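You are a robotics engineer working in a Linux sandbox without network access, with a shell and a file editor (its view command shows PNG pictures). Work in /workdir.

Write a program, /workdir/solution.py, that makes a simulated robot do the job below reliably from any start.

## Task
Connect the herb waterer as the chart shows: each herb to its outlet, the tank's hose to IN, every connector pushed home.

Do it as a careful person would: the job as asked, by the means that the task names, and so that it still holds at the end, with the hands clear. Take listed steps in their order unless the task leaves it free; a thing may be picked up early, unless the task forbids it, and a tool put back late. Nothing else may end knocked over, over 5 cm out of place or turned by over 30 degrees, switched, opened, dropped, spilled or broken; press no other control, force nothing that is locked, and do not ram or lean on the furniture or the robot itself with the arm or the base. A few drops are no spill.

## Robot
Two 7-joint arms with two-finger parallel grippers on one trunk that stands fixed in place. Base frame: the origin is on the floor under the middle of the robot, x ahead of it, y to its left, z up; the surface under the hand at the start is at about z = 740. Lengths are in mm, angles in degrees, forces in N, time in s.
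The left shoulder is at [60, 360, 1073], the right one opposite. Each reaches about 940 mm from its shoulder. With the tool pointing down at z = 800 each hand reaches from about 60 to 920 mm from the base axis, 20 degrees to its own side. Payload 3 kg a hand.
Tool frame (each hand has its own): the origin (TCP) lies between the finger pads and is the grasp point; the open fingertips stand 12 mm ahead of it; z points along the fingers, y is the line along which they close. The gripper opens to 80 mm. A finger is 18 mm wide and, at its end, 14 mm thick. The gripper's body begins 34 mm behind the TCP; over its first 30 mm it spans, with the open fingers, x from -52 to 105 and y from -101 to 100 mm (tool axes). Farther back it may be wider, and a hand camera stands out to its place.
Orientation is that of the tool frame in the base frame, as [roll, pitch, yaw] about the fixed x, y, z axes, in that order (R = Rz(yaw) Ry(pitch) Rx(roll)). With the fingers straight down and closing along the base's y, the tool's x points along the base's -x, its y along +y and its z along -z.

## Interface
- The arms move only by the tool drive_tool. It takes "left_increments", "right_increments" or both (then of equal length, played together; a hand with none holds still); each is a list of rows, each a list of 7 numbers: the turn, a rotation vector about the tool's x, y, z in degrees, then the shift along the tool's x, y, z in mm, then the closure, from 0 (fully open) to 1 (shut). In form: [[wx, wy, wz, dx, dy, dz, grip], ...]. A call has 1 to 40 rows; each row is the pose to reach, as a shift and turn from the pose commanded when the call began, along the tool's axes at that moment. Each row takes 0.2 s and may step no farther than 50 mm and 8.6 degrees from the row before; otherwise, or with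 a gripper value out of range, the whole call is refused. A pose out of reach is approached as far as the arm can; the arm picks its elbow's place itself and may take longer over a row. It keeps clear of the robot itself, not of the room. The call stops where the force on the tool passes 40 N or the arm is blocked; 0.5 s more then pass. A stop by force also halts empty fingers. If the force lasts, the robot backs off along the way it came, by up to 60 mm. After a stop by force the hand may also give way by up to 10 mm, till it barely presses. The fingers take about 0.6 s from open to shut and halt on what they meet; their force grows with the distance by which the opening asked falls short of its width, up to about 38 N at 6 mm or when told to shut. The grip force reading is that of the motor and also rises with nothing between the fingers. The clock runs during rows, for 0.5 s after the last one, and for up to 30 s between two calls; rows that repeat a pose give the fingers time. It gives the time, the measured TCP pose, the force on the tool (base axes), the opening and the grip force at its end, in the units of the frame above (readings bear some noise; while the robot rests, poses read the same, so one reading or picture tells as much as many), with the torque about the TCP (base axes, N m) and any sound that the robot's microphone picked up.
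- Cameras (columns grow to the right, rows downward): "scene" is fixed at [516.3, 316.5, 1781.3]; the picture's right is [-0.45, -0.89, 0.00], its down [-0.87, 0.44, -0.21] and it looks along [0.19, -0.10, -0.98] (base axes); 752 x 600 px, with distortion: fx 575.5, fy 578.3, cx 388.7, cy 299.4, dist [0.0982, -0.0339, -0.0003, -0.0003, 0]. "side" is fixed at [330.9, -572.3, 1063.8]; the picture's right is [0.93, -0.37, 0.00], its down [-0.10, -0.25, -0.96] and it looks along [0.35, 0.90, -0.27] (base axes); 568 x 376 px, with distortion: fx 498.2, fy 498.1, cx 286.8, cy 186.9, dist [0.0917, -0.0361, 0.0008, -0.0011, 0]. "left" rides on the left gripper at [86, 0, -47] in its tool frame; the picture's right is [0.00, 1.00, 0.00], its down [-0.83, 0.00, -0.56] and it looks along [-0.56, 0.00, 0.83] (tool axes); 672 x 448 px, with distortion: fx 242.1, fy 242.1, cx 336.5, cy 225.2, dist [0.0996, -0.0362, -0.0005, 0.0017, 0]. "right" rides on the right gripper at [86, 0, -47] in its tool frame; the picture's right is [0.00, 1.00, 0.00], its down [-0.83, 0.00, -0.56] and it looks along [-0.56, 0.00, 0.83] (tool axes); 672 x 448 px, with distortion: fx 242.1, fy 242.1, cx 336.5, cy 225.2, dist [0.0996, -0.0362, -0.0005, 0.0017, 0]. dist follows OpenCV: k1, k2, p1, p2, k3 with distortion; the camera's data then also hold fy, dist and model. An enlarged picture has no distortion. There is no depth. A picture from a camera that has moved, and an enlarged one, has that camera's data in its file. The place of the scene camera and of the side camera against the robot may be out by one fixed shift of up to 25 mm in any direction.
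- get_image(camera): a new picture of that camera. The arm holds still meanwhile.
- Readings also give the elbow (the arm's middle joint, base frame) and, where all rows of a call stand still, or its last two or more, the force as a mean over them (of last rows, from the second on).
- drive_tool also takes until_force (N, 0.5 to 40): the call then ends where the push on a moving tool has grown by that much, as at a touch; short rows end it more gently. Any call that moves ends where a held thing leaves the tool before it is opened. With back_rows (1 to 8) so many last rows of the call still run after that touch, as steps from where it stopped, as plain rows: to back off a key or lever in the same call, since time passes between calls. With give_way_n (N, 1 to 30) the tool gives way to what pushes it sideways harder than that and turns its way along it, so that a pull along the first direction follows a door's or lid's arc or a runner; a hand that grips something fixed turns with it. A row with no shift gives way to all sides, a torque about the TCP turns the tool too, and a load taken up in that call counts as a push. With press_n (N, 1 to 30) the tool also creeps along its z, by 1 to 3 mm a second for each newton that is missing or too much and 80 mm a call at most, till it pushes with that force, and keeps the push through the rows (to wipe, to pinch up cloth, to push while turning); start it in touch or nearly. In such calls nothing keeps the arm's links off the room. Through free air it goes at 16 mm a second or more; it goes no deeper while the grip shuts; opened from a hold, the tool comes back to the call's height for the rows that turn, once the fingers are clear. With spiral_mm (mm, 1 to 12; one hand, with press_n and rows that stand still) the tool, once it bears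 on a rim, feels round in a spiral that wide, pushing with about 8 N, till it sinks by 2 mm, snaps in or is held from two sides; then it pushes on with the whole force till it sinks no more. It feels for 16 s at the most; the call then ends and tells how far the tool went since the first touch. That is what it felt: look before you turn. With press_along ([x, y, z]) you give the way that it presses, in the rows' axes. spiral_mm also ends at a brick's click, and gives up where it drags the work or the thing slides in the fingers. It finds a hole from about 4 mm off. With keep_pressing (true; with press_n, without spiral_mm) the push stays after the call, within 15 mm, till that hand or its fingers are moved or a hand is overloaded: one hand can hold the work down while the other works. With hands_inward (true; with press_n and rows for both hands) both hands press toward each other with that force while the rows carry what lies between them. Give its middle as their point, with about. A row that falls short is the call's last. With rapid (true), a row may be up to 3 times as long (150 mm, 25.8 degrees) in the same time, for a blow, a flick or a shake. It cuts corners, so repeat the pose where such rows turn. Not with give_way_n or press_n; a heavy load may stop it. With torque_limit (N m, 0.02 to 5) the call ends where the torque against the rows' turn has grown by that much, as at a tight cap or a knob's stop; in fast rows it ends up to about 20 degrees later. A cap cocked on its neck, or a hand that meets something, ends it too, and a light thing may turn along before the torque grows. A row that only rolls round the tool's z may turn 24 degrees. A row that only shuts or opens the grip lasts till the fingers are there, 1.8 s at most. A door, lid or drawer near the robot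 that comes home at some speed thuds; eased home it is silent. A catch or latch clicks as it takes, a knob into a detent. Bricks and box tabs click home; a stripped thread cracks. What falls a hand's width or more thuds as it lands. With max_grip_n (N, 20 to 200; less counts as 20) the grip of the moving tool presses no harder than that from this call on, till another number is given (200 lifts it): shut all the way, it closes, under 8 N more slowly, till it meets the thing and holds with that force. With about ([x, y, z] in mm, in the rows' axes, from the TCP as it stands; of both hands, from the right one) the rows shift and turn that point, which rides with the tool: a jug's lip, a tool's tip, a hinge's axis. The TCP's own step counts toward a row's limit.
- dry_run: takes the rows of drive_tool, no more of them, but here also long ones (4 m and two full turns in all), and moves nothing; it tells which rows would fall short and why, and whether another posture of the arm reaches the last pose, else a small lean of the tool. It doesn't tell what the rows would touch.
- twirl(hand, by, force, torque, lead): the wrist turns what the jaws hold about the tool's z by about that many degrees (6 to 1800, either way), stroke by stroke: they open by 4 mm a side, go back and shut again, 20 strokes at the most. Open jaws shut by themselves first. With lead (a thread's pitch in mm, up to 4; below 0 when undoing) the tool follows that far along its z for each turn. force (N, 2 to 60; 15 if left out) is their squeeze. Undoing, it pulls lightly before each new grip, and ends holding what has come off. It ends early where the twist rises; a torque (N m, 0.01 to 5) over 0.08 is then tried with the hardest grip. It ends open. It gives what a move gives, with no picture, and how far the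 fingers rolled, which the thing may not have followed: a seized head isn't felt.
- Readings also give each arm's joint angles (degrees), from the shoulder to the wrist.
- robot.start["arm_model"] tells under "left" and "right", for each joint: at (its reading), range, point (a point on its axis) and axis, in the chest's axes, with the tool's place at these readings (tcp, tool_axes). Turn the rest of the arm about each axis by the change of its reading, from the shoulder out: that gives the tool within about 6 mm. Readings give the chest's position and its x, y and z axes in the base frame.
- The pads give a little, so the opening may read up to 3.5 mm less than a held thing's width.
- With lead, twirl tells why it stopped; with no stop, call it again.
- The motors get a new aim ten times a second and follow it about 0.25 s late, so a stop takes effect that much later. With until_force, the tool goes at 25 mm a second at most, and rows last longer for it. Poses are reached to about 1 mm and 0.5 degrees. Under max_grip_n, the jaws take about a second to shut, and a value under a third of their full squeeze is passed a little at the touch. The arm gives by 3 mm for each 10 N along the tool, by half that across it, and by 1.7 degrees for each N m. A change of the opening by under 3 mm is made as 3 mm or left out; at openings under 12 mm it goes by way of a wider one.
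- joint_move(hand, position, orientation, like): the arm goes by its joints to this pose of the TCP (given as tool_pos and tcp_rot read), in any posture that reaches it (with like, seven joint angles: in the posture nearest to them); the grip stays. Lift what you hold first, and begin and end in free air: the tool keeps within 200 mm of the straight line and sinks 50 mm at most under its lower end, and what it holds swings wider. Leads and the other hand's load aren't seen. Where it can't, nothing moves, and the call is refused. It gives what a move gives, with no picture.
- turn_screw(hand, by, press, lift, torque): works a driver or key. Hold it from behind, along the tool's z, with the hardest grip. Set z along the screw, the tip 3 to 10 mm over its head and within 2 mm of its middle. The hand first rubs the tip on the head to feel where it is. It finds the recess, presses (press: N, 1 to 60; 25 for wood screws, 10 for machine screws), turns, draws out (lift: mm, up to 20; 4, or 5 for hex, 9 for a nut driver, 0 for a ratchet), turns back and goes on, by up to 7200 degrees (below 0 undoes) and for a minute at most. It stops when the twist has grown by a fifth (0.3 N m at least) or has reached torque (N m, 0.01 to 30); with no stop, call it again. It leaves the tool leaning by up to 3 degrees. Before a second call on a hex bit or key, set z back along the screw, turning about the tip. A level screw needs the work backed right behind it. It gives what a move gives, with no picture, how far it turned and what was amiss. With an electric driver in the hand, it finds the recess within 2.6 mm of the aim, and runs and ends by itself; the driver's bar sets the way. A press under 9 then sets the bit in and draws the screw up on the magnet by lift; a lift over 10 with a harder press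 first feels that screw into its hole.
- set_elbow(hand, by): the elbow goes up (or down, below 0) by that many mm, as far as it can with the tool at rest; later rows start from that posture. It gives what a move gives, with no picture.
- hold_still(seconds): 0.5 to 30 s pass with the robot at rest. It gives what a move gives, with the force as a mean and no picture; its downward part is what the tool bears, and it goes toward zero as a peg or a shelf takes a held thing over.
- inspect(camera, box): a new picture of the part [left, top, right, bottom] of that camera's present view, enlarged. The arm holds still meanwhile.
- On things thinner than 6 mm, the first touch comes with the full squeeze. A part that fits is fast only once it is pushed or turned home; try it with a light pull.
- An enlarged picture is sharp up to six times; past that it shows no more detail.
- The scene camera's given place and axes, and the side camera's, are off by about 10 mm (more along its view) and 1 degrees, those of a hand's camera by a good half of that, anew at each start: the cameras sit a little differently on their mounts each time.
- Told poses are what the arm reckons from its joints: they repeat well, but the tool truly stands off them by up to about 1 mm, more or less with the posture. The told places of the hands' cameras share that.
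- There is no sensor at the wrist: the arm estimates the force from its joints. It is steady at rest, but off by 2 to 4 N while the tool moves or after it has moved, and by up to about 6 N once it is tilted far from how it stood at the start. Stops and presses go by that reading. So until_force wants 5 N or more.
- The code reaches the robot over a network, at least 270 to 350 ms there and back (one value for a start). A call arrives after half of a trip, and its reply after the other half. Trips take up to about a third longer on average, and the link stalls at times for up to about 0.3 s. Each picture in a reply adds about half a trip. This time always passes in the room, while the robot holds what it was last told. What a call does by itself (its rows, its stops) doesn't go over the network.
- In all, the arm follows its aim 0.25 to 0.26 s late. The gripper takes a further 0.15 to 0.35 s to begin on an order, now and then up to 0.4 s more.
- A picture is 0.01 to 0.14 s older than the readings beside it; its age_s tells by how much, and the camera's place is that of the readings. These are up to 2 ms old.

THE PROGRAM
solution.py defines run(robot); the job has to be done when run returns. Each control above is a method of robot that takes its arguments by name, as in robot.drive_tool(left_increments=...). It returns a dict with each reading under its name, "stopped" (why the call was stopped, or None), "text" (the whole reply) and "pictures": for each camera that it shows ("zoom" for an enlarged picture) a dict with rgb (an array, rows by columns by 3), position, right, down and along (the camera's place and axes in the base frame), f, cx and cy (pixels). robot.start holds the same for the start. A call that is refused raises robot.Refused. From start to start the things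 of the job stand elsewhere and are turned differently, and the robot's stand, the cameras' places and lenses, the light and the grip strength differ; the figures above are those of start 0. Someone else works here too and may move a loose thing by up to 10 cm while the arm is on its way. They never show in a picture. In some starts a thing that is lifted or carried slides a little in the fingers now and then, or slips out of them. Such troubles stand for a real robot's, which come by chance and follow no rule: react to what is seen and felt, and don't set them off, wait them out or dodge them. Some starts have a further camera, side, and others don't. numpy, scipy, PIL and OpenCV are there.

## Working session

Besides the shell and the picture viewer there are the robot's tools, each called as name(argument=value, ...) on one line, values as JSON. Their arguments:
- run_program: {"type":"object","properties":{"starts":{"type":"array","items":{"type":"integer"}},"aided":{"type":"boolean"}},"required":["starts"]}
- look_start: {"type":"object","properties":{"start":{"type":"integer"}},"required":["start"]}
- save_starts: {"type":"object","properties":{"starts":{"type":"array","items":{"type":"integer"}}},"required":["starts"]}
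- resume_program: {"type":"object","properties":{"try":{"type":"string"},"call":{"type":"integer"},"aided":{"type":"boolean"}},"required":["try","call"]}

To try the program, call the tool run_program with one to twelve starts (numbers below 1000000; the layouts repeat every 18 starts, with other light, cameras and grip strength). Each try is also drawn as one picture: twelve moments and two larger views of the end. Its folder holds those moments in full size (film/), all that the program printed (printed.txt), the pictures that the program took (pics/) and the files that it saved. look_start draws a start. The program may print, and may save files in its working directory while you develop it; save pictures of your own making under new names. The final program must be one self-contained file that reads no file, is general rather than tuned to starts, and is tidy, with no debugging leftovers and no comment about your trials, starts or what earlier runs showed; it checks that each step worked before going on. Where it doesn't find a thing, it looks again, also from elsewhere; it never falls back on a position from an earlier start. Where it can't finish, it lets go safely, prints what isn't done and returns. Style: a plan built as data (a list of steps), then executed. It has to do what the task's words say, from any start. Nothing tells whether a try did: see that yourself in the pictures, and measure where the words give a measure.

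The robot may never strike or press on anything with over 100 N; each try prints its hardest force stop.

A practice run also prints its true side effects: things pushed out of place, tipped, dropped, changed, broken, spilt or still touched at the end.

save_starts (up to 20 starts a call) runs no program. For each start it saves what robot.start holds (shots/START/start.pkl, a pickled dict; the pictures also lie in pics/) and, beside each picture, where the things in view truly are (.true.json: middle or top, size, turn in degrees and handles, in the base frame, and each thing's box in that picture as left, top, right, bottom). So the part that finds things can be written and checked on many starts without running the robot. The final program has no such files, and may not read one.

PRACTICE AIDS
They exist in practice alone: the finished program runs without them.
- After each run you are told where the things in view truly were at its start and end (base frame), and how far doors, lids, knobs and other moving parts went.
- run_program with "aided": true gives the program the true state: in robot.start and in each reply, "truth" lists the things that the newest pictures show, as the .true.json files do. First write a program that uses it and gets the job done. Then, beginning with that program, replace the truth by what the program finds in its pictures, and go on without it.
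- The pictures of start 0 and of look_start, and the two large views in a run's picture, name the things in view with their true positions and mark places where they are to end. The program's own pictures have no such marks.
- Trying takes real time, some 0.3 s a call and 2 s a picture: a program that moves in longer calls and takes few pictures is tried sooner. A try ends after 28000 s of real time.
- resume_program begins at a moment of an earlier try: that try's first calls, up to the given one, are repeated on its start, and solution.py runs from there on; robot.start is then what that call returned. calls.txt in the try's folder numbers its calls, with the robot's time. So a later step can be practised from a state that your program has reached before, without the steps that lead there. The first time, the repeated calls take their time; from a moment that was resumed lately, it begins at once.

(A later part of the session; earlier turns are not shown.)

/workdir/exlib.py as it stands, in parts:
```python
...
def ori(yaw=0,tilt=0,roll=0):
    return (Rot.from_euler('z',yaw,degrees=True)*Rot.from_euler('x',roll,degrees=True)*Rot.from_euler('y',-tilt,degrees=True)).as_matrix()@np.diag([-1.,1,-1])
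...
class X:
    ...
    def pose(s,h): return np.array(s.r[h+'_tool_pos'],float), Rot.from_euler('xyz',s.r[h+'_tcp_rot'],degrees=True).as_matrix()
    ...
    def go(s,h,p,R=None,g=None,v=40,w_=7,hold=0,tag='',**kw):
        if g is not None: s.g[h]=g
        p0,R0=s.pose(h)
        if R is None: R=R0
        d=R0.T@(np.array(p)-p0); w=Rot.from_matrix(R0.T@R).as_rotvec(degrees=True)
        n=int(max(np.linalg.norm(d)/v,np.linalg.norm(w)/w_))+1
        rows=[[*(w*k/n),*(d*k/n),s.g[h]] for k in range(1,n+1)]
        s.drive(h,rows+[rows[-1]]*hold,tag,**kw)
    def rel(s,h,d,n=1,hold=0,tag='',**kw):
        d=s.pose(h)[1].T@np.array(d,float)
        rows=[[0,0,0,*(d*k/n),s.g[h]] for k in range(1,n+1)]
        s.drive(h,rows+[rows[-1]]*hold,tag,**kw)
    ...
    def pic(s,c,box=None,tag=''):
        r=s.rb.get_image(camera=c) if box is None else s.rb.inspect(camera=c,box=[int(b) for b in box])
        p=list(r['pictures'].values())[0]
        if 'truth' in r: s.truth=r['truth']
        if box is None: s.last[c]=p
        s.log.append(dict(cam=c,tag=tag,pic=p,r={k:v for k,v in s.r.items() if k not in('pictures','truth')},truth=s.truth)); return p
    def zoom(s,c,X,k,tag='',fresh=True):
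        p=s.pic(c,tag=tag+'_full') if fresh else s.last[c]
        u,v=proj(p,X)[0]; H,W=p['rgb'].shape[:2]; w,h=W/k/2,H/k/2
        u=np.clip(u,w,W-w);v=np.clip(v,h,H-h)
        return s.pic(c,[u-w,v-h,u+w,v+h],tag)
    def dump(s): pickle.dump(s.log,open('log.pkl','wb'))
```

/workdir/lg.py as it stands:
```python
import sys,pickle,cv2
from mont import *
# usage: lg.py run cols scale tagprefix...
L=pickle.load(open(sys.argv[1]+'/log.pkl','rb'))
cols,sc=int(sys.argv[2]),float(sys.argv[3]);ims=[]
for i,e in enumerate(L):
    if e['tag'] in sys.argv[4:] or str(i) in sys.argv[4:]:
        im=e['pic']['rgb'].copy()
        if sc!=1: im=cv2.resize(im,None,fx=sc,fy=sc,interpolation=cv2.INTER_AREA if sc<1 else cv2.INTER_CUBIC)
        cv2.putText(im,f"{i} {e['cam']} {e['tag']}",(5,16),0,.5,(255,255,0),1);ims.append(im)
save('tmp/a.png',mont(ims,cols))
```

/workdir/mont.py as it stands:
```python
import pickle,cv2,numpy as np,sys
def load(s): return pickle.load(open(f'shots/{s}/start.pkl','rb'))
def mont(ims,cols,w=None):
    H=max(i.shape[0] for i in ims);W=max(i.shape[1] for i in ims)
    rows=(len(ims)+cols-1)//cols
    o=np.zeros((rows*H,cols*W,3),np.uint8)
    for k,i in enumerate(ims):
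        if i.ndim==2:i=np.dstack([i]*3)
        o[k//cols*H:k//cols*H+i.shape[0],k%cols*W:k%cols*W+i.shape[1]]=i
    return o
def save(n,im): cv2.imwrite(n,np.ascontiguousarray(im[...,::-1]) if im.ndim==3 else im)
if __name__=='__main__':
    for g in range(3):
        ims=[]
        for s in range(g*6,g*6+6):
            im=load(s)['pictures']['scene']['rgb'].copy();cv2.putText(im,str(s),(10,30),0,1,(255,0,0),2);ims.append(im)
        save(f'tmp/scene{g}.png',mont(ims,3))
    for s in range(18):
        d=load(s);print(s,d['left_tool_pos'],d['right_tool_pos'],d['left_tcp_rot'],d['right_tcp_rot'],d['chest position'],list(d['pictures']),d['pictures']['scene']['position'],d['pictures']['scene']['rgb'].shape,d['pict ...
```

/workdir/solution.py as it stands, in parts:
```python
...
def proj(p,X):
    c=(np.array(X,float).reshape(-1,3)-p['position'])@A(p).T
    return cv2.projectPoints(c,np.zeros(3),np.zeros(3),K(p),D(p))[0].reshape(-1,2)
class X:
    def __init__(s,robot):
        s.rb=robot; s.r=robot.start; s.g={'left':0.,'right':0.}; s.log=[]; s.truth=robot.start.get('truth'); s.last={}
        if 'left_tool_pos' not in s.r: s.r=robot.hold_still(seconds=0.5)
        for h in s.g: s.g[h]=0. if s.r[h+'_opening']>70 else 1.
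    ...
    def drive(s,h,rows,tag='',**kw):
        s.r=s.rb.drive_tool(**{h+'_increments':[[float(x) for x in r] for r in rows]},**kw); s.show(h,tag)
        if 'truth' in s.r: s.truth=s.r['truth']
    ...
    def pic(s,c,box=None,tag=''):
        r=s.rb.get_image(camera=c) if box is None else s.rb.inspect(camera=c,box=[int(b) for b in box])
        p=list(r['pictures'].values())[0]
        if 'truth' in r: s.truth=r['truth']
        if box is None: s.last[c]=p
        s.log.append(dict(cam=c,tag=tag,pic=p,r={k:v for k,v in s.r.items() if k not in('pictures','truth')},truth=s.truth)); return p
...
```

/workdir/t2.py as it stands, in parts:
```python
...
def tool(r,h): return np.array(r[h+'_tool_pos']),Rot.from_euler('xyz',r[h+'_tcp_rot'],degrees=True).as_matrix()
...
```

run_program(starts=[0], aided=true)

```text
start 0: the program ran to its end; ended at 43 s after 32 calls; force stops 0; side effects: hw tube a is still touched; picture: runs/004_start0/film.png
truly, at the start (base frame, mm): black tube middle [531.0, 295.0, 743.0]; green connector middle [526.0, 592.0, 748.0], turned 169.0 degrees; green connector middle [536.0, -2.0, 748.0], turned 177.0 degrees; black tube middle [590.0, 303.0, 745.0]; green connector middle [615.0, 595.0, 748.0], turned -1.0 degrees; green connector middle [576.0, 9.0, 748.0], turned -158.0 degrees; black tube middle [601.0, 196.0, 743.0]; green connector middle [662.0, 485.0, 748.0], turned 122.0 degrees; green connector middle [571.0, -98.0, 748.0], turned 154.0 degrees; black tube middle [641.0, 144.0, 743.0]; green connector middle [668.0, 439.0, 748.0], turned 160.0 degrees; green connector middle [614.0, -152.0, 748.0], turned 170.0 degrees; black tube middle [673.0, 249.0, 743.0]; green connector middle [707.0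, 544.0, 748.0], turned 153.0 degrees; green connector middle [642.0, -46.0, 748.0], turned 163.0 degrees; blue hose middle [717.0, -43.0, 745.0]
truly, at the end (base frame, mm): black tube middle [531.0, 295.0, 743.0]; green connector middle [526.0, 592.0, 748.0], turned 169.0 degrees; green connector middle [536.0, -2.0, 748.0], turned 177.0 degrees; black tube middle [604.0, 280.0, 751.0]; green connector middle [734.0, 484.0, 780.0], turned -115.0 degrees; green connector middle [574.0, -3.0, 748.0], turned -173.0 degrees; black tube middle [601.0, 196.0, 743.0]; green connector middle [662.0, 485.0, 748.0], turned 161.0 degrees; green connector middle [571.0, -98.0, 748.0], turned 175.0 degrees; black tube middle [641.0, 144.0, 743.0]; green connector middle [668.0, 439.0, 748.0], turned 160.0 degrees; green connector middle [614.0, -152.0, 748.0], turned 170.0 degrees; black tube middle [673.0, 249.0, 743.0]; green connector middle [707.0, 544.0, 748.0], turned 153.0 degrees; green connector middle [642.0, -46.0, 748.0], turned 163.0 degrees; blue hose middle [717.0, -43.0, 745.0]
 2.4 left [520.6, 199.1, 899.8] [179.9, 0.0, -179.9] F [-0.1, 0.4, -0.5] M [0.0, -0.01, -0.12] o 29.7 0.1 None []
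 6.6 right [520.0, -99.9, 960.7] [179.7, 56.1, -90.3] F [-0.5, -0.4, 0.1] M [0.22, -0.21, 0.04] o 80.0 0.1 None []
 11.4 right [449.2, -249.6, 1049.6] [-180.0, 0.3, 180.0] F [0.4, 2.8, 0.4] M [-0.12, 0.11, 0.07] o 80.0 0.1 None []
 14.8 left [615.4, 560.4, 879.5] [179.7, 0.0, -104.3] F [-0.7, -1.3, -0.4] M [0.12, -0.22, -0.11] o 29.7 0.1 None []
 19.4 left [639.8, 594.5, 830.4] [180.0, -29.9, -179.7] F [0.3, -1.3, -0.1] M [0.23, -0.32, -0.11] o 29.7 0.1 None []
 23.7 left [614.8, 560.0, 879.8] [-179.9, -0.2, -103.8] F [0.8, -0.8, -0.2] M [0.11, 0.07, -0.14] o 29.7 0.0 None []
 25.5 left [613.0, 585.8, 797.5] [-179.8, 20.0, -104.2] F [-0.7, -0.6, -0.2] M [0.0, -0.15, -0.17] o 29.7 0.0 None []
 28.5 left [615.0, 595.1, 755.7] [179.7, 20.0, -103.9] F [-1.3, -1.0, 0.5] M [0.16, -0.09, -0.14] o 29.7 0.1 None []
grip 31.4 left [615.1, 594.9, 754.9] [179.7, 20.0, -103.9] F [-1.9, -0.8, 0.6] M [0.17, -0.12, -0.17] o 14.2 37.6 None []
 33.9 left [614.2, 575.0, 808.5] [179.9, 20.1, -104.3] F [-1.1, -0.4, -0.2] M [0.23, -0.01, -0.27] o 14.2 38.5 None []
 37.4 left [701.0, 484.7, 799.6] [-179.9, 20.5, -179.7] F [-0.2, 0.5, -0.3] M [-0.08, 0.06, -0.04] o 14.2 37.9 None []
 41.0 left [734.7, 483.5, 786.8] [179.9, 19.8, 179.8] F [-1.2, 0.0, 0.0] M [-0.01, -0.06, -0.17] o 14.2 37.9 None []
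[{'name': 'green connector', 'centre': [734.0, 484.0, 780.0], 'size': [15.0, 15.0, 46.0], 'yaw': -115.0, 'tilt': 90, 'foot_top_z': [772.0, 787.0]}]
```

```bash
cd /workdir; python3 lg.py $(ls -d runs/* | tail -1) 3 1 prof top0 top pre at held held2 held3
```

```text
(no output)
```

View /workdir/tmp/a.png

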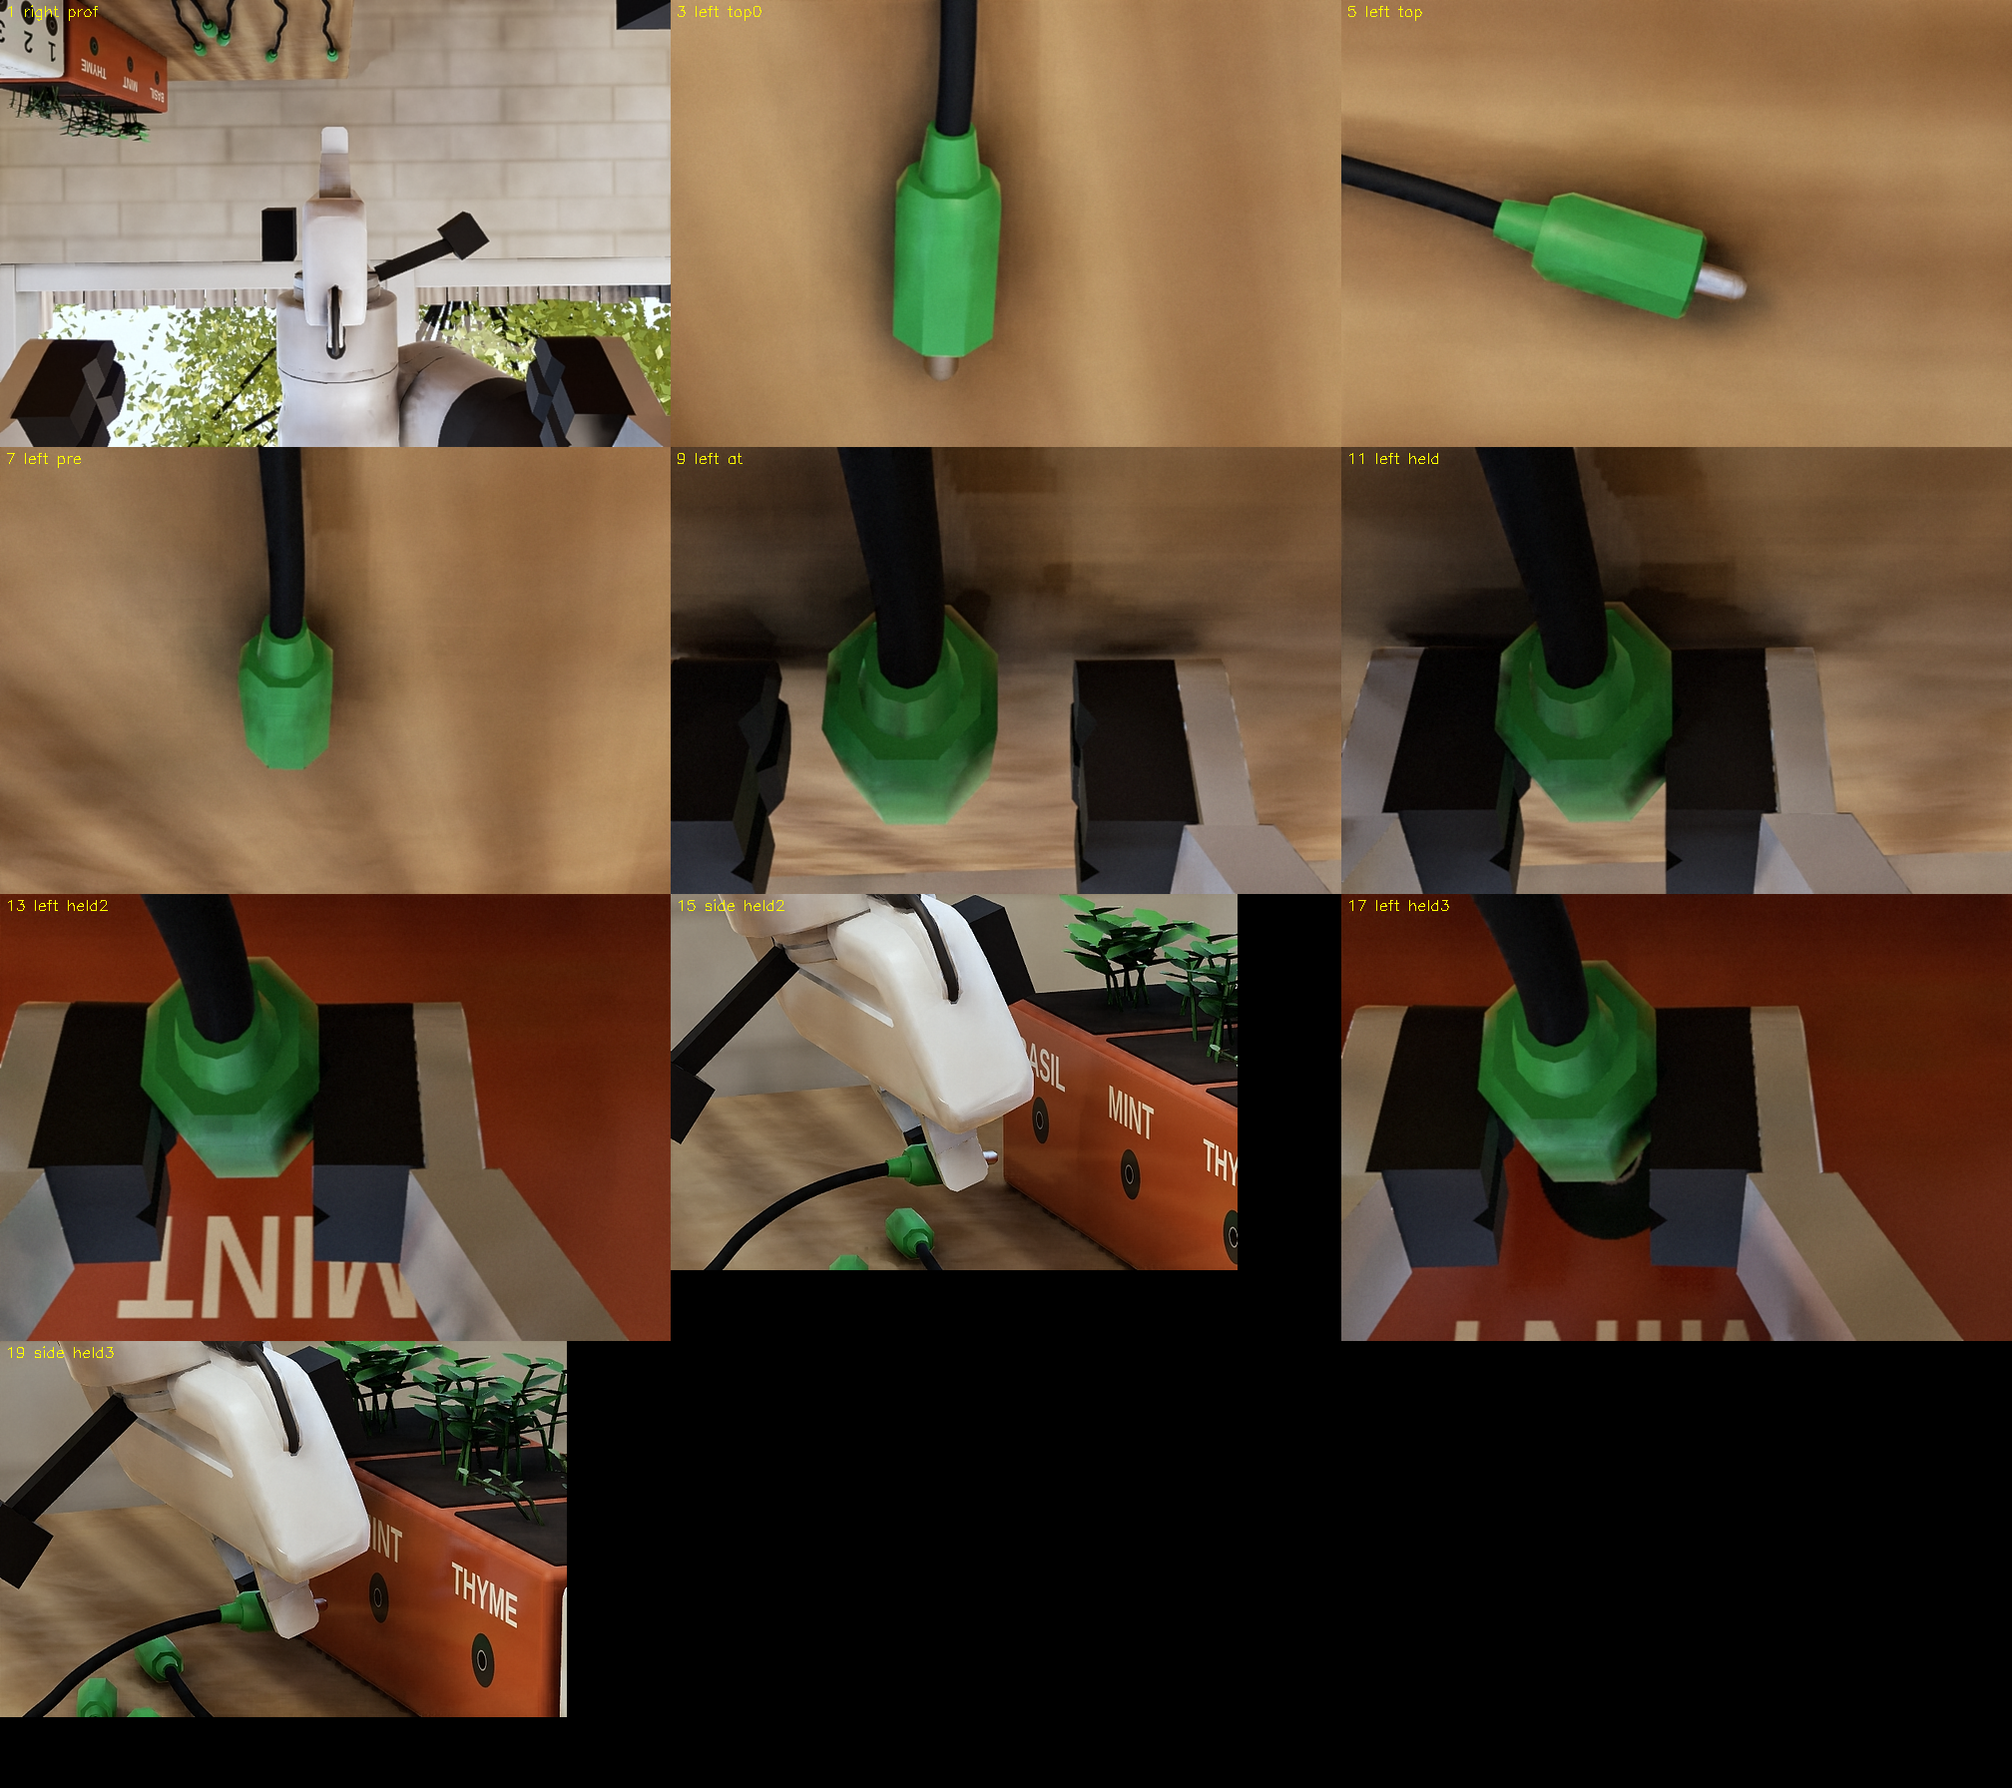

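```bash
cd /workdir; cat > ex.py <<'E'
def run(robot):
    x=X(robot)
    try:
        h='left'
        def tr(): 
            x.pic('side'); print('   ',[t['centre'] for t in x.truth if t['name']=='green connector' and t['centre'][2]>770])
        x.go(h,[748,484,787.2],ori(0,20),v=8,hold=2)
        for i in range(13):
            x.rel(h,[1.5,0,0],hold=2,tag=f'step{i}')
            if i%3==0: tr()
            if x.r[h+'_force'][0]<-30: break
        x.zoom(h,x.pose(h)[0],4,'in'); x.zoom('side',x.pose(h)[0]+[0,0,0],6,'in');tr()
        for i in range(10):
            x.rel(h,[-1.5,0,0],hold=2,tag=f'back{i}')
            if i%3==0: tr()
    finally: x.dump()
E
cat exlib.py ex.py > solution.py
```

```text
(no output)
```

resume_program(try="runs/004_start0", call=32, aided=true)

```text
start 0: the program ran to its end; ended at 85 s after 38 calls; force stops 0; side effects: hw tube a is still touched; picture: runs/005_start0/film.png
truly, at the start (base frame, mm): black tube middle [531.0, 295.0, 743.0]; green connector middle [526.0, 592.0, 748.0], turned 169.0 degrees; green connector middle [536.0, -2.0, 748.0], turned 177.0 degrees; black tube middle [590.0, 303.0, 745.0]; green connector middle [615.0, 595.0, 748.0], turned -1.0 degrees; green connector middle [576.0, 9.0, 748.0], turned -158.0 degrees; black tube middle [601.0, 196.0, 743.0]; green connector middle [662.0, 485.0, 748.0], turned 122.0 degrees; green connector middle [571.0, -98.0, 748.0], turned 154.0 degrees; black tube middle [641.0, 144.0, 743.0]; green connector middle [668.0, 439.0, 748.0], turned 160.0 degrees; green connector middle [614.0, -152.0, 748.0], turned 170.0 degrees; black tube middle [673.0, 249.0, 743.0]; green connector middle [707.0, 544.0, 748.0], turned 153.0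 degrees; green connector middle [642.0, -46.0, 748.0], turned 163.0 degrees; blue hose middle [717.0, -43.0, 745.0]
truly, at the end (base frame, mm): black tube middle [531.0, 295.0, 743.0]; green connector middle [526.0, 592.0, 748.0], turned 169.0 degrees; green connector middle [536.0, -2.0, 748.0], turned 177.0 degrees; black tube middle [612.0, 281.0, 751.0]; green connector middle [753.0, 485.0, 780.0], turned -117.0 degrees; green connector middle [574.0, -4.0, 748.0], turned 180.0 degrees; black tube middle [601.0, 196.0, 743.0]; green connector middle [662.0, 485.0, 748.0], turned 161.0 degrees; green connector middle [571.0, -98.0, 748.0], turned 175.0 degrees; black tube middle [641.0, 144.0, 743.0]; green connector middle [668.0, 439.0, 748.0], turned 160.0 degrees; green connector middle [614.0, -152.0, 748.0], turned 170.0 degrees; black tube middle [673.0, 249.0, 743.0]; green connector middle [707.0, 544.0, 748.0], turned 153.0 degrees; green connector middle [642.0, -46.0, 748.0], turned 163.0 degrees; blue hose middle [717.0, -43.0, 745.0]
483.8, 787.6] [179.9, 19.8, 179.8] F [-1.5, -0.3, -1.3] M [0.03, 0.02, -0.03] o 14.2 38.2 None []
step5 54.1 left [756.3, 484.3, 787.5] [179.9, 19.8, 179.8] F [-0.4, 0.7, -0.4] M [-0.01, 0.16, -0.11] o 14.2 38.0 None []
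step6 55.6 left [758.0, 484.7, 787.4] [179.9, 19.8, 179.9] F [-3.3, 1.5, 0.2] M [0.11, 0.01, -0.06] o 14.2 37.3 None []
    [[758.0, 485.0, 780.0]]
step7 57.5 left [758.9, 484.9, 787.6] [179.9, 19.8, 179.9] F [-5.1, 1.4, -0.1] M [0.14, -0.05, -0.02] o 14.2 38.1 None []
step8 58.9 left [759.4, 484.9, 787.6] [179.9, 19.7, 179.9] F [-7.1, 1.5, 0.0] M [0.08, -0.09, -0.03] o 14.2 37.8 None []
step9 60.3 left [760.4, 484.9, 787.8] [179.9, 19.7, 179.9] F [-9.1, 0.0, 1.0] M [0.12, 0.0, -0.02] o 14.2 37.9 None []
    [[760.0, 485.0, 780.0]]
step10 62.2 left [761.4, 485.0, 787.7] [179.9, 19.6, 179.9] F [-13.4, 0.3, 1.5] M [0.1, -0.05, -0.06] o 14.2 38.6 None []
step11 63.7 left [761.7, 485.0, 787.7] [179.9, 19.5, 179.9] F [-15.4, -0.1, 2.2] M [0.14, -0.02, -0.08] o 14.2 38.3 None []
step12 65.1 left [762.4, 484.9, 787.5] [179.9, 19.4, 179.8] F [-17.2, -1.4, 3.3] M [0.14, 0.05, -0.1] o 14.2 38.4 None []
    [[762.0, 485.0, 780.0]]
    [[762.0, 485.0, 780.0]]
back0 69.5 left [762.4, 484.9, 787.4] [179.9, 19.6, 179.9] F [-12.4, -1.0, 2.0] M [0.15, 0.02, -0.09] o 14.2 38.2 None []
    [[762.0, 485.0, 780.0]]
back1 71.4 left [762.4, 484.9, 787.4] [179.9, 19.7, 179.9] F [-8.2, 0.2, 1.0] M [0.14, 0.04, -0.08] o 14.2 38.0 None []
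back2 72.8 left [762.4, 484.9, 787.4] [179.9, 19.8, 179.9] F [-5.6, -0.3, 0.5] M [0.15, 0.02, -0.09] o 14.2 37.9 None []
back3 74.2 left [762.4, 484.9, 787.3] [179.9, 19.9, 179.9] F [2.1, 0.8, -1.2] M [0.15, 0.02, -0.06] o 14.2 38.1 None []
    [[762.0, 485.0, 780.0]]
back4 76.1 left [762.3, 484.9, 787.3] [179.9, 20.0, 179.9] F [6.5, 2.1, -2.1] M [0.16, -0.01, -0.04] o 14.2 37.9 None []
back5 77.6 left [762.3, 484.9, 787.3] [179.9, 20.1, 179.9] F [9.3, 1.4, -2.6] M [0.17, -0.02, -0.04] o 14.2 37.9 None []
back6 79.0 left [756.9, 483.9, 787.4] [179.9, 19.8, 179.8] F [0.3, 0.5, -1.4] M [0.06, 0.07, -0.15] o 14.2 38.4 None []
    [[757.0, 484.0, 780.0]]
back7 81.1 left [755.5, 484.5, 787.2] [179.9, 19.8, 179.8] F [-0.1, 0.6, -0.3] M [0.05, 0.1, -0.15] o 14.2 37.6 None []
back8 82.5 left [754.1, 484.1, 787.3] [179.9, 19.8, 179.8] F [-0.4, -0.5, -0.2] M [0.11, 0.06, -0.15] o 14.2 38.1 None []
back9 84.0 left [752.6, 484.6, 787.2] [179.9, 19.8, 179.8] F [-0.4, 0.0, 0.0] M [0.1, 0.06, -0.16] o 14.2 38.1 None []
    [[753.0, 485.0, 780.0]]
```

```bash
cd /workdir; df -h . | tail -1; mkdir -p src; cat > src/p1_base.py <<'E'
"""Connects the herb waterer as its chart shows.

The hand cameras find the sockets and are calibrated on them, and the chart is
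read against the labels over the sockets. That gives the plan: one step for
each connector. Every step surveys the table, traces the tubes, takes a
connector, pushes it home and checks that it sits.

Lengths are in mm, angles in degrees, forces in N.
"""
from dataclasses import dataclass, field, replace

import cv2
import numpy as np
from scipy import ndimage
from scipy.optimize import least_squares, linear_sum_assignment
from scipy.spatial.transform import Rotation

# The robot.
SHOULDER = {"left": np.array([60.0, 360.0, 1073.0]), "right": np.array([60.0, -360.0, 1073.0])}
SIDE = {"left": 1.0, "right": -1.0}
CAMERA_IN_TOOL = np.array([86.0, 0.0, -47.0])
FULL_OPENING = 80.0
NOMINAL_TABLE = 740.0

# The equipment.
SOCKET_COUNT = 11
SOCKET_HEIGHT = 40.0
SOCKET_RADIUS = 10.0

UP = np.array([0.0, 0.0, 1.0])


class Trouble(Exception):
    """An action did not work out; the message tells what was seen or felt."""


def unit(vector):
    return vector / np.linalg.norm(vector, axis=-1, keepdims=True)


def wrap(angle):
    return (angle + 180.0) % 360.0 - 180.0


def heading(yaw, pitch=0.0):
    """The unit vector with this bearing and this rise."""
    yaw, pitch = np.radians([yaw, pitch])
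    return np.array([np.cos(yaw) * np.cos(pitch), np.sin(yaw) * np.cos(pitch), np.sin(pitch)])


def bearing(vector):
    return float(np.degrees(np.arctan2(vector[1], vector[0])))


def ring(radius, count=32):
    angles = np.linspace(0, 2 * np.pi, count, endpoint=False)
    return radius * np.column_stack([np.cos(angles), np.sin(angles)])


def disc_kernel(radius):
    size = 2 * int(round(radius)) + 1
    return cv2.getStructuringElement(cv2.MORPH_ELLIPSE, (size, size))


def sample(image, pixels):
    """The image's values at fractional (column, row) places."""
    return ndimage.map_coordinates(image, [pixels[..., 1], pixels[..., 0]], order=1, mode="nearest")


# ---------------------------------------------------------------- pictures

@dataclass
class View:
    """A picture with its camera; the rows of `axes` are its right, down and along."""
    rgb: np.ndarray
    position: np.ndarray
    axes: np.ndarray
    focal: np.ndarray
    centre: np.ndarray
    distortion: np.ndarray

    @classmethod
    def of(cls, picture):
        axes = np.array([picture["right"], picture["down"], picture["along"]], float)
        return cls(np.asarray(picture["rgb"]), np.array(picture["position"], float),
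                   Rotation.from_matrix(axes).as_matrix(),
                   np.array([picture["f"], picture.get("fy", picture["f"])], float),
                   np.array([picture["cx"], picture["cy"]], float),
                   np.array(picture.get("dist", np.zeros(5)), float))

    @property
    def size(self):
        return np.array(self.rgb.shape[1::-1])

    def remounted(self, mount):
        """The view with its camera shifted by mount[:3] and turned by mount[3:], in its own axes."""
        turn = Rotation.from_rotvec(mount[3:], degrees=True).as_matrix()
        return replace(self, position=self.position + mount[:3] @ self.axes, axes=turn.T @ self.axes)

    def project(self, points):
        """The pixels of points; those behind or far beside the camera land outside the picture."""
        local = (np.asarray(points, float) - self.position) @ self.axes.T
        x, y = np.moveaxis(local[..., :2] / np.maximum(local[..., 2:], 1.0), -1, 0)
        k1, k2, p1, p2, k3 = self.distortion
        r2 = np.minimum(x * x + y * y, 2.6)
        gain = 1 + r2 * (k1 + r2 * (k2 + r2 * k3))
        bent = np.stack([x * gain + 2 * p1 * x * y + p2 * (r2 + 2 * x * x),
                         y * gain + 2 * p2 * x * y + p1 * (r2 + 2 * y * y)], -1)
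        return np.where(local[..., 2:] > 1.0, bent * self.focal + self.centre, -1e4)

    def rays(self, pixels):
        flat = ((np.asarray(pixels, float) - self.centre) / self.focal).reshape(-1, 1, 2)
        flat = cv2.undistortPoints(flat, np.eye(3), self.distortion).reshape(-1, 2)
        rays = unit(np.column_stack([flat, np.ones(len(flat))]) @ self.axes)
        return rays.reshape(np.shape(pixels)[:-1] + (3,))

    def on_plane(self, pixels, point, normal=UP):
        rays = self.rays(pixels)
        return self.position + rays * ((point - self.position) @ normal / (rays @ normal))[..., None]

    def shows(self, points, margin=0.0):
        pixels = self.project(points)
        return np.all((pixels >= margin) & (pixels <= self.size - 1 - margin), axis=-1)

    def scale_at(self, point):
        """Pixels per mm at a point."""
        return self.focal[0] / ((point - self.position) @ self.axes[2])

    def resample(self, grid):
        """The picture's colours at a grid of points."""
        pixels = self.project(grid).astype(np.float32)
        return cv2.remap(self.rgb, pixels[..., 0], pixels[..., 1], cv2.INTER_LINEAR)


def plane_grid(origin, right, down, width, height, step):
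    """The points of an image that lies in a plane, with `origin` at its top left."""
    across, along = np.arange(0, width, step), np.arange(0, height, step)
    return origin + across[None, :, None] * right + along[:, None, None] * down


def mosaic(views, grid):
    """The colours at a grid of points, each from the last view that shows it, and where any does."""
    image = np.zeros(grid.shape, np.uint8)
    seen = np.zeros(grid.shape[:2], bool)
    for view in views:
        shown = view.shows(grid, 1.0)
        image[shown] = view.resample(grid)[shown]
        seen |= shown
    return image, seen


# -------------------------------------------------------------------- arms

@dataclass
class Pose:
    """A place of the tool. With all angles 0 the fingers point down and the camera looks along x;
    tilt swings the fingers the way that the camera looks, and roll leans the hand sideways."""
    position: np.ndarray
    yaw: float = 0.0
    tilt: float = 0.0
    roll: float = 0.0

    @property
    def angles(self):
        return np.array([self.yaw, self.tilt, self.roll])

    @property
    def axes(self):
        turn = Rotation.from_euler("ZXY", [self.yaw, self.roll, -self.tilt], degrees=True)
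        return turn.as_matrix() @ np.diag([-1.0, 1.0, -1.0])

    def shifted(self, by):
        return replace(self, position=self.position + by)

    def at_height(self, z):
        return self.shifted((z - self.position[2]) * UP)

    def toward(self, other, part):
        return Pose(self.position + part * (other.position - self.position),
                    *(self.angles + part * (other.angles - self.angles)))

    def to_base(self, points):
        return self.position + np.asarray(points) @ self.axes.T

    def to_tool(self, points):
        return (np.asarray(points) - self.position) @ self.axes


class Link:
    """The robot and its latest readings."""

    def __init__(self, robot):
        self.robot = robot
        self.readings = dict(robot.start)

    def call(self, control, **arguments):
        try:
            reply = getattr(self.robot, control)(**arguments)
        except self.robot.Refused as refusal:
            raise Trouble(f"the robot refused {control}: {refusal}") from refusal
        self.readings.update(reply)
        return reply


class Arm:
    """One arm with its gripper and its camera."""

    def __init__(self, link, name):
        self.link, self.name = link, name
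        self.side = SIDE[name]
        self.asked_opening = self.opening
        self.mount = np.zeros(6)
        self.last_yaw = 0.0

    @property
    def pose(self):
        axes = Rotation.from_euler("xyz", self.reading("tcp_rot"), degrees=True).as_matrix()
        yaw, roll, lean = Rotation.from_matrix(axes @ np.diag([-1.0, 1.0, -1.0])).as_euler("ZXY", degrees=True)
        return Pose(self.reading("tool_pos"), self.last_yaw + wrap(yaw - self.last_yaw), -lean, roll)

    @property
    def opening(self):
        return float(self.reading("opening"))

    @property
    def force(self):
        return self.reading("force")

    def reading(self, what):
        return np.array(self.link.readings[f"{self.name}_{what}"], float)

    def play(self, poses, **options):
        """Drives through poses, one a row, and tells why it stopped early, if it did."""
        for first in range(0, len(poses), 40):
            start, rows = self.pose, []
            for pose in poses[first:first + 40]:
                turn = Rotation.from_matrix(start.axes.T @ pose.axes).as_rotvec(degrees=True)
                row = [*turn, *start.to_tool(pose.position), np.clip(1 - self.asked_opening / FULL_OPENING, 0, 1)]
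                rows.append([float(value) for value in row])
            reply = self.link.call("drive_tool", **{f"{self.name}_increments": rows}, **options)
            self.last_yaw = min(poses[first:first + 40],
                                key=lambda pose: abs(wrap(pose.yaw - self.pose.yaw))).yaw
            if reply["stopped"]:
                return reply["stopped"]
        return None

    def glide(self, *waypoints, speed=200.0, **options):
        """Goes through waypoints, easing in and out, and tells why it stopped early, if it did."""
        path = [self.pose, *waypoints]
        rows_for = [max(np.linalg.norm(b.position - a.position) / (0.2 * speed),
                        np.linalg.norm(b.angles - a.angles) / 7.0, 1e-3) for a, b in zip(path, path[1:])]
        marks = np.concatenate([[0.0], np.cumsum(rows_for)])
        pace = np.ones(int(np.ceil(marks[-1])) + 1)
        pace[[0, -1]] = 0.5
        poses = []
        for mark in np.cumsum(pace) / pace.sum() * marks[-1]:
            leg = min(np.searchsorted(marks, mark) - 1, len(rows_for) - 1)
            poses.append(path[leg].toward(path[leg + 1], (mark - marks[leg]) / rows_for[leg]))
        return self.play(poses + poses[-1:], **options)

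    def move(self, *waypoints, speed=200.0, **options):
        """Glides through free air and makes sure of having arrived."""
        stopped = self.glide(*waypoints, speed=speed, **options)
        if stopped:
            raise Trouble(f"the {self.name} hand was stopped: {stopped}")
        if not self.is_at(waypoints[-1], 3.0):
            self.glide(waypoints[-1], speed=speed / 2, **options)
        if not self.is_at(waypoints[-1], 5.0):
            raise Trouble(f"the {self.name} hand does not reach {np.round(waypoints[-1].position)}")

    def settle(self, pose, **options):
        """Moves to a pose and takes out what error is left."""
        self.move(pose, speed=80.0, **options)
        if not self.is_at(pose, 0.4):
            self.play([pose] * 3)

    def is_at(self, pose, tolerance):
        now = self.pose
        return (np.linalg.norm(now.position - pose.position) < tolerance
                and np.linalg.norm(now.angles - pose.angles) < max(tolerance, 1.0))

    def set_opening(self, opening):
        self.asked_opening = opening
        self.play([self.pose] * 3)

    def corrected(self, picture):
        """A picture of this hand's camera, placed by the tool's reading and the calibrated mount."""
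        view = View.of(picture)
        return replace(view, position=self.pose.to_base(CAMERA_IN_TOOL)).remounted(self.mount)

    def look(self):
        return self.corrected(self.link.call("get_image", camera=self.name)["pictures"][self.name])

    def look_in_box(self, middle, zoom, size):
        """An enlarged picture round a pixel of the full picture, which has this size."""
        half = size / zoom / 2
        middle = np.clip(middle, half, size - half)
        box = [int(round(value)) for value in (*(middle - half), *(middle + half))]
        return self.corrected(self.link.call("inspect", camera=self.name, box=box)["pictures"]["zoom"])
E
cat > src/p2_row.py <<'E'


# ----------------------------------------------------------------- sockets

@dataclass
class Row:
    """The sockets, from left to right, on the common front of the pots and the waterer."""
    sockets: np.ndarray

    def __post_init__(self):
        self.middle = self.sockets.mean(axis=0)
        along = np.linalg.svd((self.sockets - self.middle)[:, :2], full_matrices=False)[2][0]
        self.left = np.append(along, 0.0) * np.sign(along[1])
        self.inward = np.cross(self.left, UP)
        self.yaw = bearing(self.inward)
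        self.table = float(np.median(self.sockets[:, 2])) - SOCKET_HEIGHT

    def point(self, out, along, height):
        """The point so far out from the front, left of the row's middle and over the table."""
        foot = np.append(self.middle[:2], self.table)
        return foot - out * self.inward + along * self.left + height * UP

    def measure(self, points):
        """The inverse of `point`."""
        return (np.asarray(points) - self.point(0, 0, 0)) @ np.array([-self.inward, self.left, UP]).T


def spot_sockets(view):
    """Rough places of the dark discs that stand upright at the sockets' height."""
    value = cv2.GaussianBlur(view.rgb.max(axis=2), (0, 0), 0.7)
    surround = cv2.morphologyEx(value, cv2.MORPH_CLOSE, disc_kernel(view.focal[0] / 25))
    contours, _ = cv2.findContours((value < 0.55 * surround).astype(np.uint8), cv2.RETR_LIST, cv2.CHAIN_APPROX_NONE)
    level = (NOMINAL_TABLE + SOCKET_HEIGHT) * UP
    found = []
    for contour in contours:
        pixels = contour[:, 0].astype(float)
        if len(pixels) < 16 or view.rays(pixels)[:, 2].max() > -0.2:
            continue
        middle, (short, long), _ = cv2.fitEllipse(contour)
        if not abs(cv2.contourArea(contour) / max(np.pi * short * long / 4, 1.0) - 1) < 0.08:
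            continue
        place = view.on_plane(np.array(middle), level)
        rim = view.on_plane(pixels, place, heading(0.0))
        radii = np.linalg.norm(rim - place, axis=1)
        if 7.5 < radii.mean() < 11.5 and radii.std() < 1.8:
            found.append(place)
    return found


def longest_line(points):
    """Of these points those on the best-filled line across the robot's front, merged, left to right."""
    merged = []
    for point in points:
        if all(np.linalg.norm(point - other) > 20 for other in merged):
            merged.append(point)
    merged, best = np.array(merged).reshape(-1, 3), np.zeros((0, 3))
    for a in merged:
        for b in merged:
            if b[1] - a[1] > max(100.0, 1.5 * abs(b[0] - a[0])):
                near = np.abs((merged - a) @ np.cross(unit(b - a), UP)) < 10
                if near.sum() > len(best):
                    best = merged[near]
    return best[np.argsort(-best[:, 1])]


def measure_socket(view, row, guess, search=14.0, least_rim=0.85):
    """The middle of the socket near `guess`, on the plane of the front, or None if it is not in plain sight."""
    if not view.shows(guess, 8.0) or unit(guess - view.position) @ row.inward < 0.4:
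        return None
    reach, step = SOCKET_RADIUS + 4.0, 0.5
    half = reach + search
    grid = plane_grid(guess + half * (row.left + UP), -row.left, -UP, 2 * half + step, 2 * half + step, step)
    patch = view.resample(grid).max(axis=2).astype(np.float32)
    offsets = np.arange(-reach, reach + step / 2, step)
    template = (np.hypot(*np.meshgrid(offsets, offsets)) > SOCKET_RADIUS).astype(np.float32)
    _, match, _, (column, line) = cv2.minMaxLoc(cv2.matchTemplate(patch, template, cv2.TM_CCOEFF_NORMED))
    if match < 0.55:
        return None
    middle = grid[line + len(offsets) // 2, column + len(offsets) // 2]
    value = view.rgb.max(axis=2).astype(np.float32)
    spokes = ring(1.0, 48)
    radii = np.arange(6.5, 13.45, 0.1)
    for _ in range(2):
        points = middle + radii[None, :, None] * (spokes @ [row.left, UP])[:, None]
        profiles = sample(value, view.project(points))
        inner, outer = profiles[:, :12].mean(axis=1), profiles[:, -12:].mean(axis=1)
        rise = np.maximum(outer - inner, 1.0)
        edges = radii[-1] + 0.05 - 0.1 * np.clip((profiles - inner[:, None]) / rise[:, None], 0, 1).sum(axis=1)
        good = (rise > 0.6 * np.percentile(rise, 70)) & view.shows(points[:, -1])
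        terms = np.column_stack([np.ones(len(spokes)), spokes])
        for limit in (1.0, 0.6):
            if good.mean() < least_rim:
                return None
            circle = np.linalg.lstsq(terms[good], edges[good], rcond=None)[0]
            good &= np.abs(terms @ circle - edges) < limit
        middle = middle + circle[1:] @ [row.left, UP]
    return middle if good.mean() >= least_rim and abs(circle[0] - SOCKET_RADIUS) < 1.5 else None


def adjust_bundle(row, views):
    """Fits the sockets' places and the cameras' mounts to the views, a list for each hand."""
    hands = list(views)
    mounts, sockets = np.zeros((len(hands), 6)), row.sockets
    for _ in range(3):
        row, sightings = Row(sockets), []
        for hand, mount in enumerate(mounts):
            for view in views[hands[hand]]:
                mounted = view.remounted(mount)
                found = [(index, measure_socket(mounted, row, socket)) for index, socket in enumerate(sockets)]
                found = [(index, place) for index, place in found if place is not None]
                if found:
                    indices, places = zip(*found)
                    sightings.append((hand, view, list(indices), unit(np.array(places) - mounted.position) @ mounted.axes.T))

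        def errors(values, start=sockets, sightings=sightings):
            trial_mounts, trial = values[:mounts.size].reshape(-1, 6), values[mounts.size:].reshape(-1, 3)
            misses = [0.01 * (trial - start).ravel(), (trial_mounts * [0.02, 0.02, 0.02, 0.2, 0.2, 0.2]).ravel()]
            for hand, view, indices, rays in sightings:
                mounted = view.remounted(trial_mounts[hand])
                misses.append(np.cross((trial[indices] - mounted.position) @ mounted.axes.T, rays).ravel())
            return np.concatenate(misses)

        fit = least_squares(errors, np.concatenate([mounts.ravel(), sockets.ravel()]), loss="soft_l1", f_scale=0.5)
        mounts, sockets = fit.x[:mounts.size].reshape(-1, 6), fit.x[mounts.size:].reshape(-1, 3)
    counts = np.bincount([index for sighting in sightings for index in sighting[2]], minlength=len(sockets))
    fewest_views = min(sum(sighting[0] == hand for sighting in sightings) for hand in range(len(hands)))
    if counts.min() < 2 or fewest_views < 5 or np.sqrt(np.mean(fit.fun ** 2)) > 1.0:
        raise Trouble("the views of the sockets do not agree")
    return Row(sockets), dict(zip(hands, mounts))
E
cat > src/dev_head.py <<'E'

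# ---- development only
import pickle, time, traceback
np.set_printoptions(precision=1, suppress=True, linewidth=220)
LOG = []
TAG = ['']
_corrected = Arm.corrected
def _logged(self, picture):
    view = _corrected(self, picture)
    view.n = len(LOG)
    LOG.append(dict(hand=self.name, tag=TAG[0], view={k: v for k, v in vars(view).items() if k != 'rgb'}, told=np.array(picture['position']),
                    pose=vars(self.pose), opening=self.opening, clock=self.link.readings.get('clock'), truth=self.link.readings.get('truth')))
    return view
Arm.corrected = _logged
NOTES = {}
def dump():
    pickle.dump(dict(log=LOG, notes=NOTES), open('log.pkl', 'wb'))
def show(arm, tag=''):
    r = arm.link.readings; h = arm.name
    extra = [l for l in r['text'].split('\n') if not l.startswith(('left', 'right', 'chest', 'clock'))]
    print(tag, r['clock'], h, r[h+'_tool_pos'], arm.pose.angles, 'F', r[h+'_force'], 'o', r[h+'_opening'], r[h+'_finger_force'], 'j', r[h+'_joint angles'], extra)
E
cat > ex.py <<'E'
def run(robot):
    link=Link(robot); arms={n:Arm(link,n) for n in SIDE}; L,R=arms['left'],arms['right']
    def park(a): a.move(a.pose.at_height(max(a.pose.position[2],950)),Pose(np.array([350.,a.side*430,1080])))
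    try:
        park(R)
        L.move(Pose(np.array([400.,130,1050]),0,10))
        TAG[0]='rough'
        full=L.look(); vs=[L.look_in_box(np.array([u,200.]),2,full.size) for u in (168,336,504)]
        pts=[p for v in vs for p in spot_sockets(v)]
        line=longest_line(pts); print(len(pts),len(line))
        row=Row(line)
        views={}
        TAG[0]='cal'
        for a,c in ((L,60),(R,-190)):
            views[a.name]=[]
            s=a.side
            for out,al,h,yaw,tilt,roll in [(130,0,170,0,-20,0),(140,0,150,0,0,0),(130,-120*s,130,35*s,10,0),(130,0,140,0,10,25),(130,0,140,0,10,-25),(100,0,100,0,20,0),(130,120*s,130,-35*s,10,0),(120,(230 if s>0 else -110),130,0,10,0)]:
                a.move(Pose(row.point(out,c+al,h),row.yaw+yaw,tilt,roll)); views[a.name].append(a.look())
            if a is L:
                TAG[0]='chart'
                a.move(Pose(row.point(170,0,230),row.yaw,40)); full=a.look(); a.look_in_box(full.project(row.point(-200,0,200)),1.7,full.size)
                TAG[0]='cal'
            park(a)
        t=time.time(); row,m=adjust_bundle(row,views); print(time.time()-t,row.yaw,row.table,m); print(row.measure(row.sockets).T)
        for n in m: arms[n].mount=m[n]
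        NOTES['sockets']=row.sockets; NOTES['mounts']=m
        TAG[0]='survey'
        L.move(Pose(row.point(175,-10,430),row.yaw,-8)); show(L)
        full=L.look()
        for al in (-400,-135,135,400): L.look_in_box(full.project(row.point(150,al,0)),3,full.size)
    finally: dump()
E
cat src/p1_base.py src/p2_row.py src/dev_head.py ex.py > solution.py
```

```text
/dev/vda        252G  1.6G   80G   2% /
```

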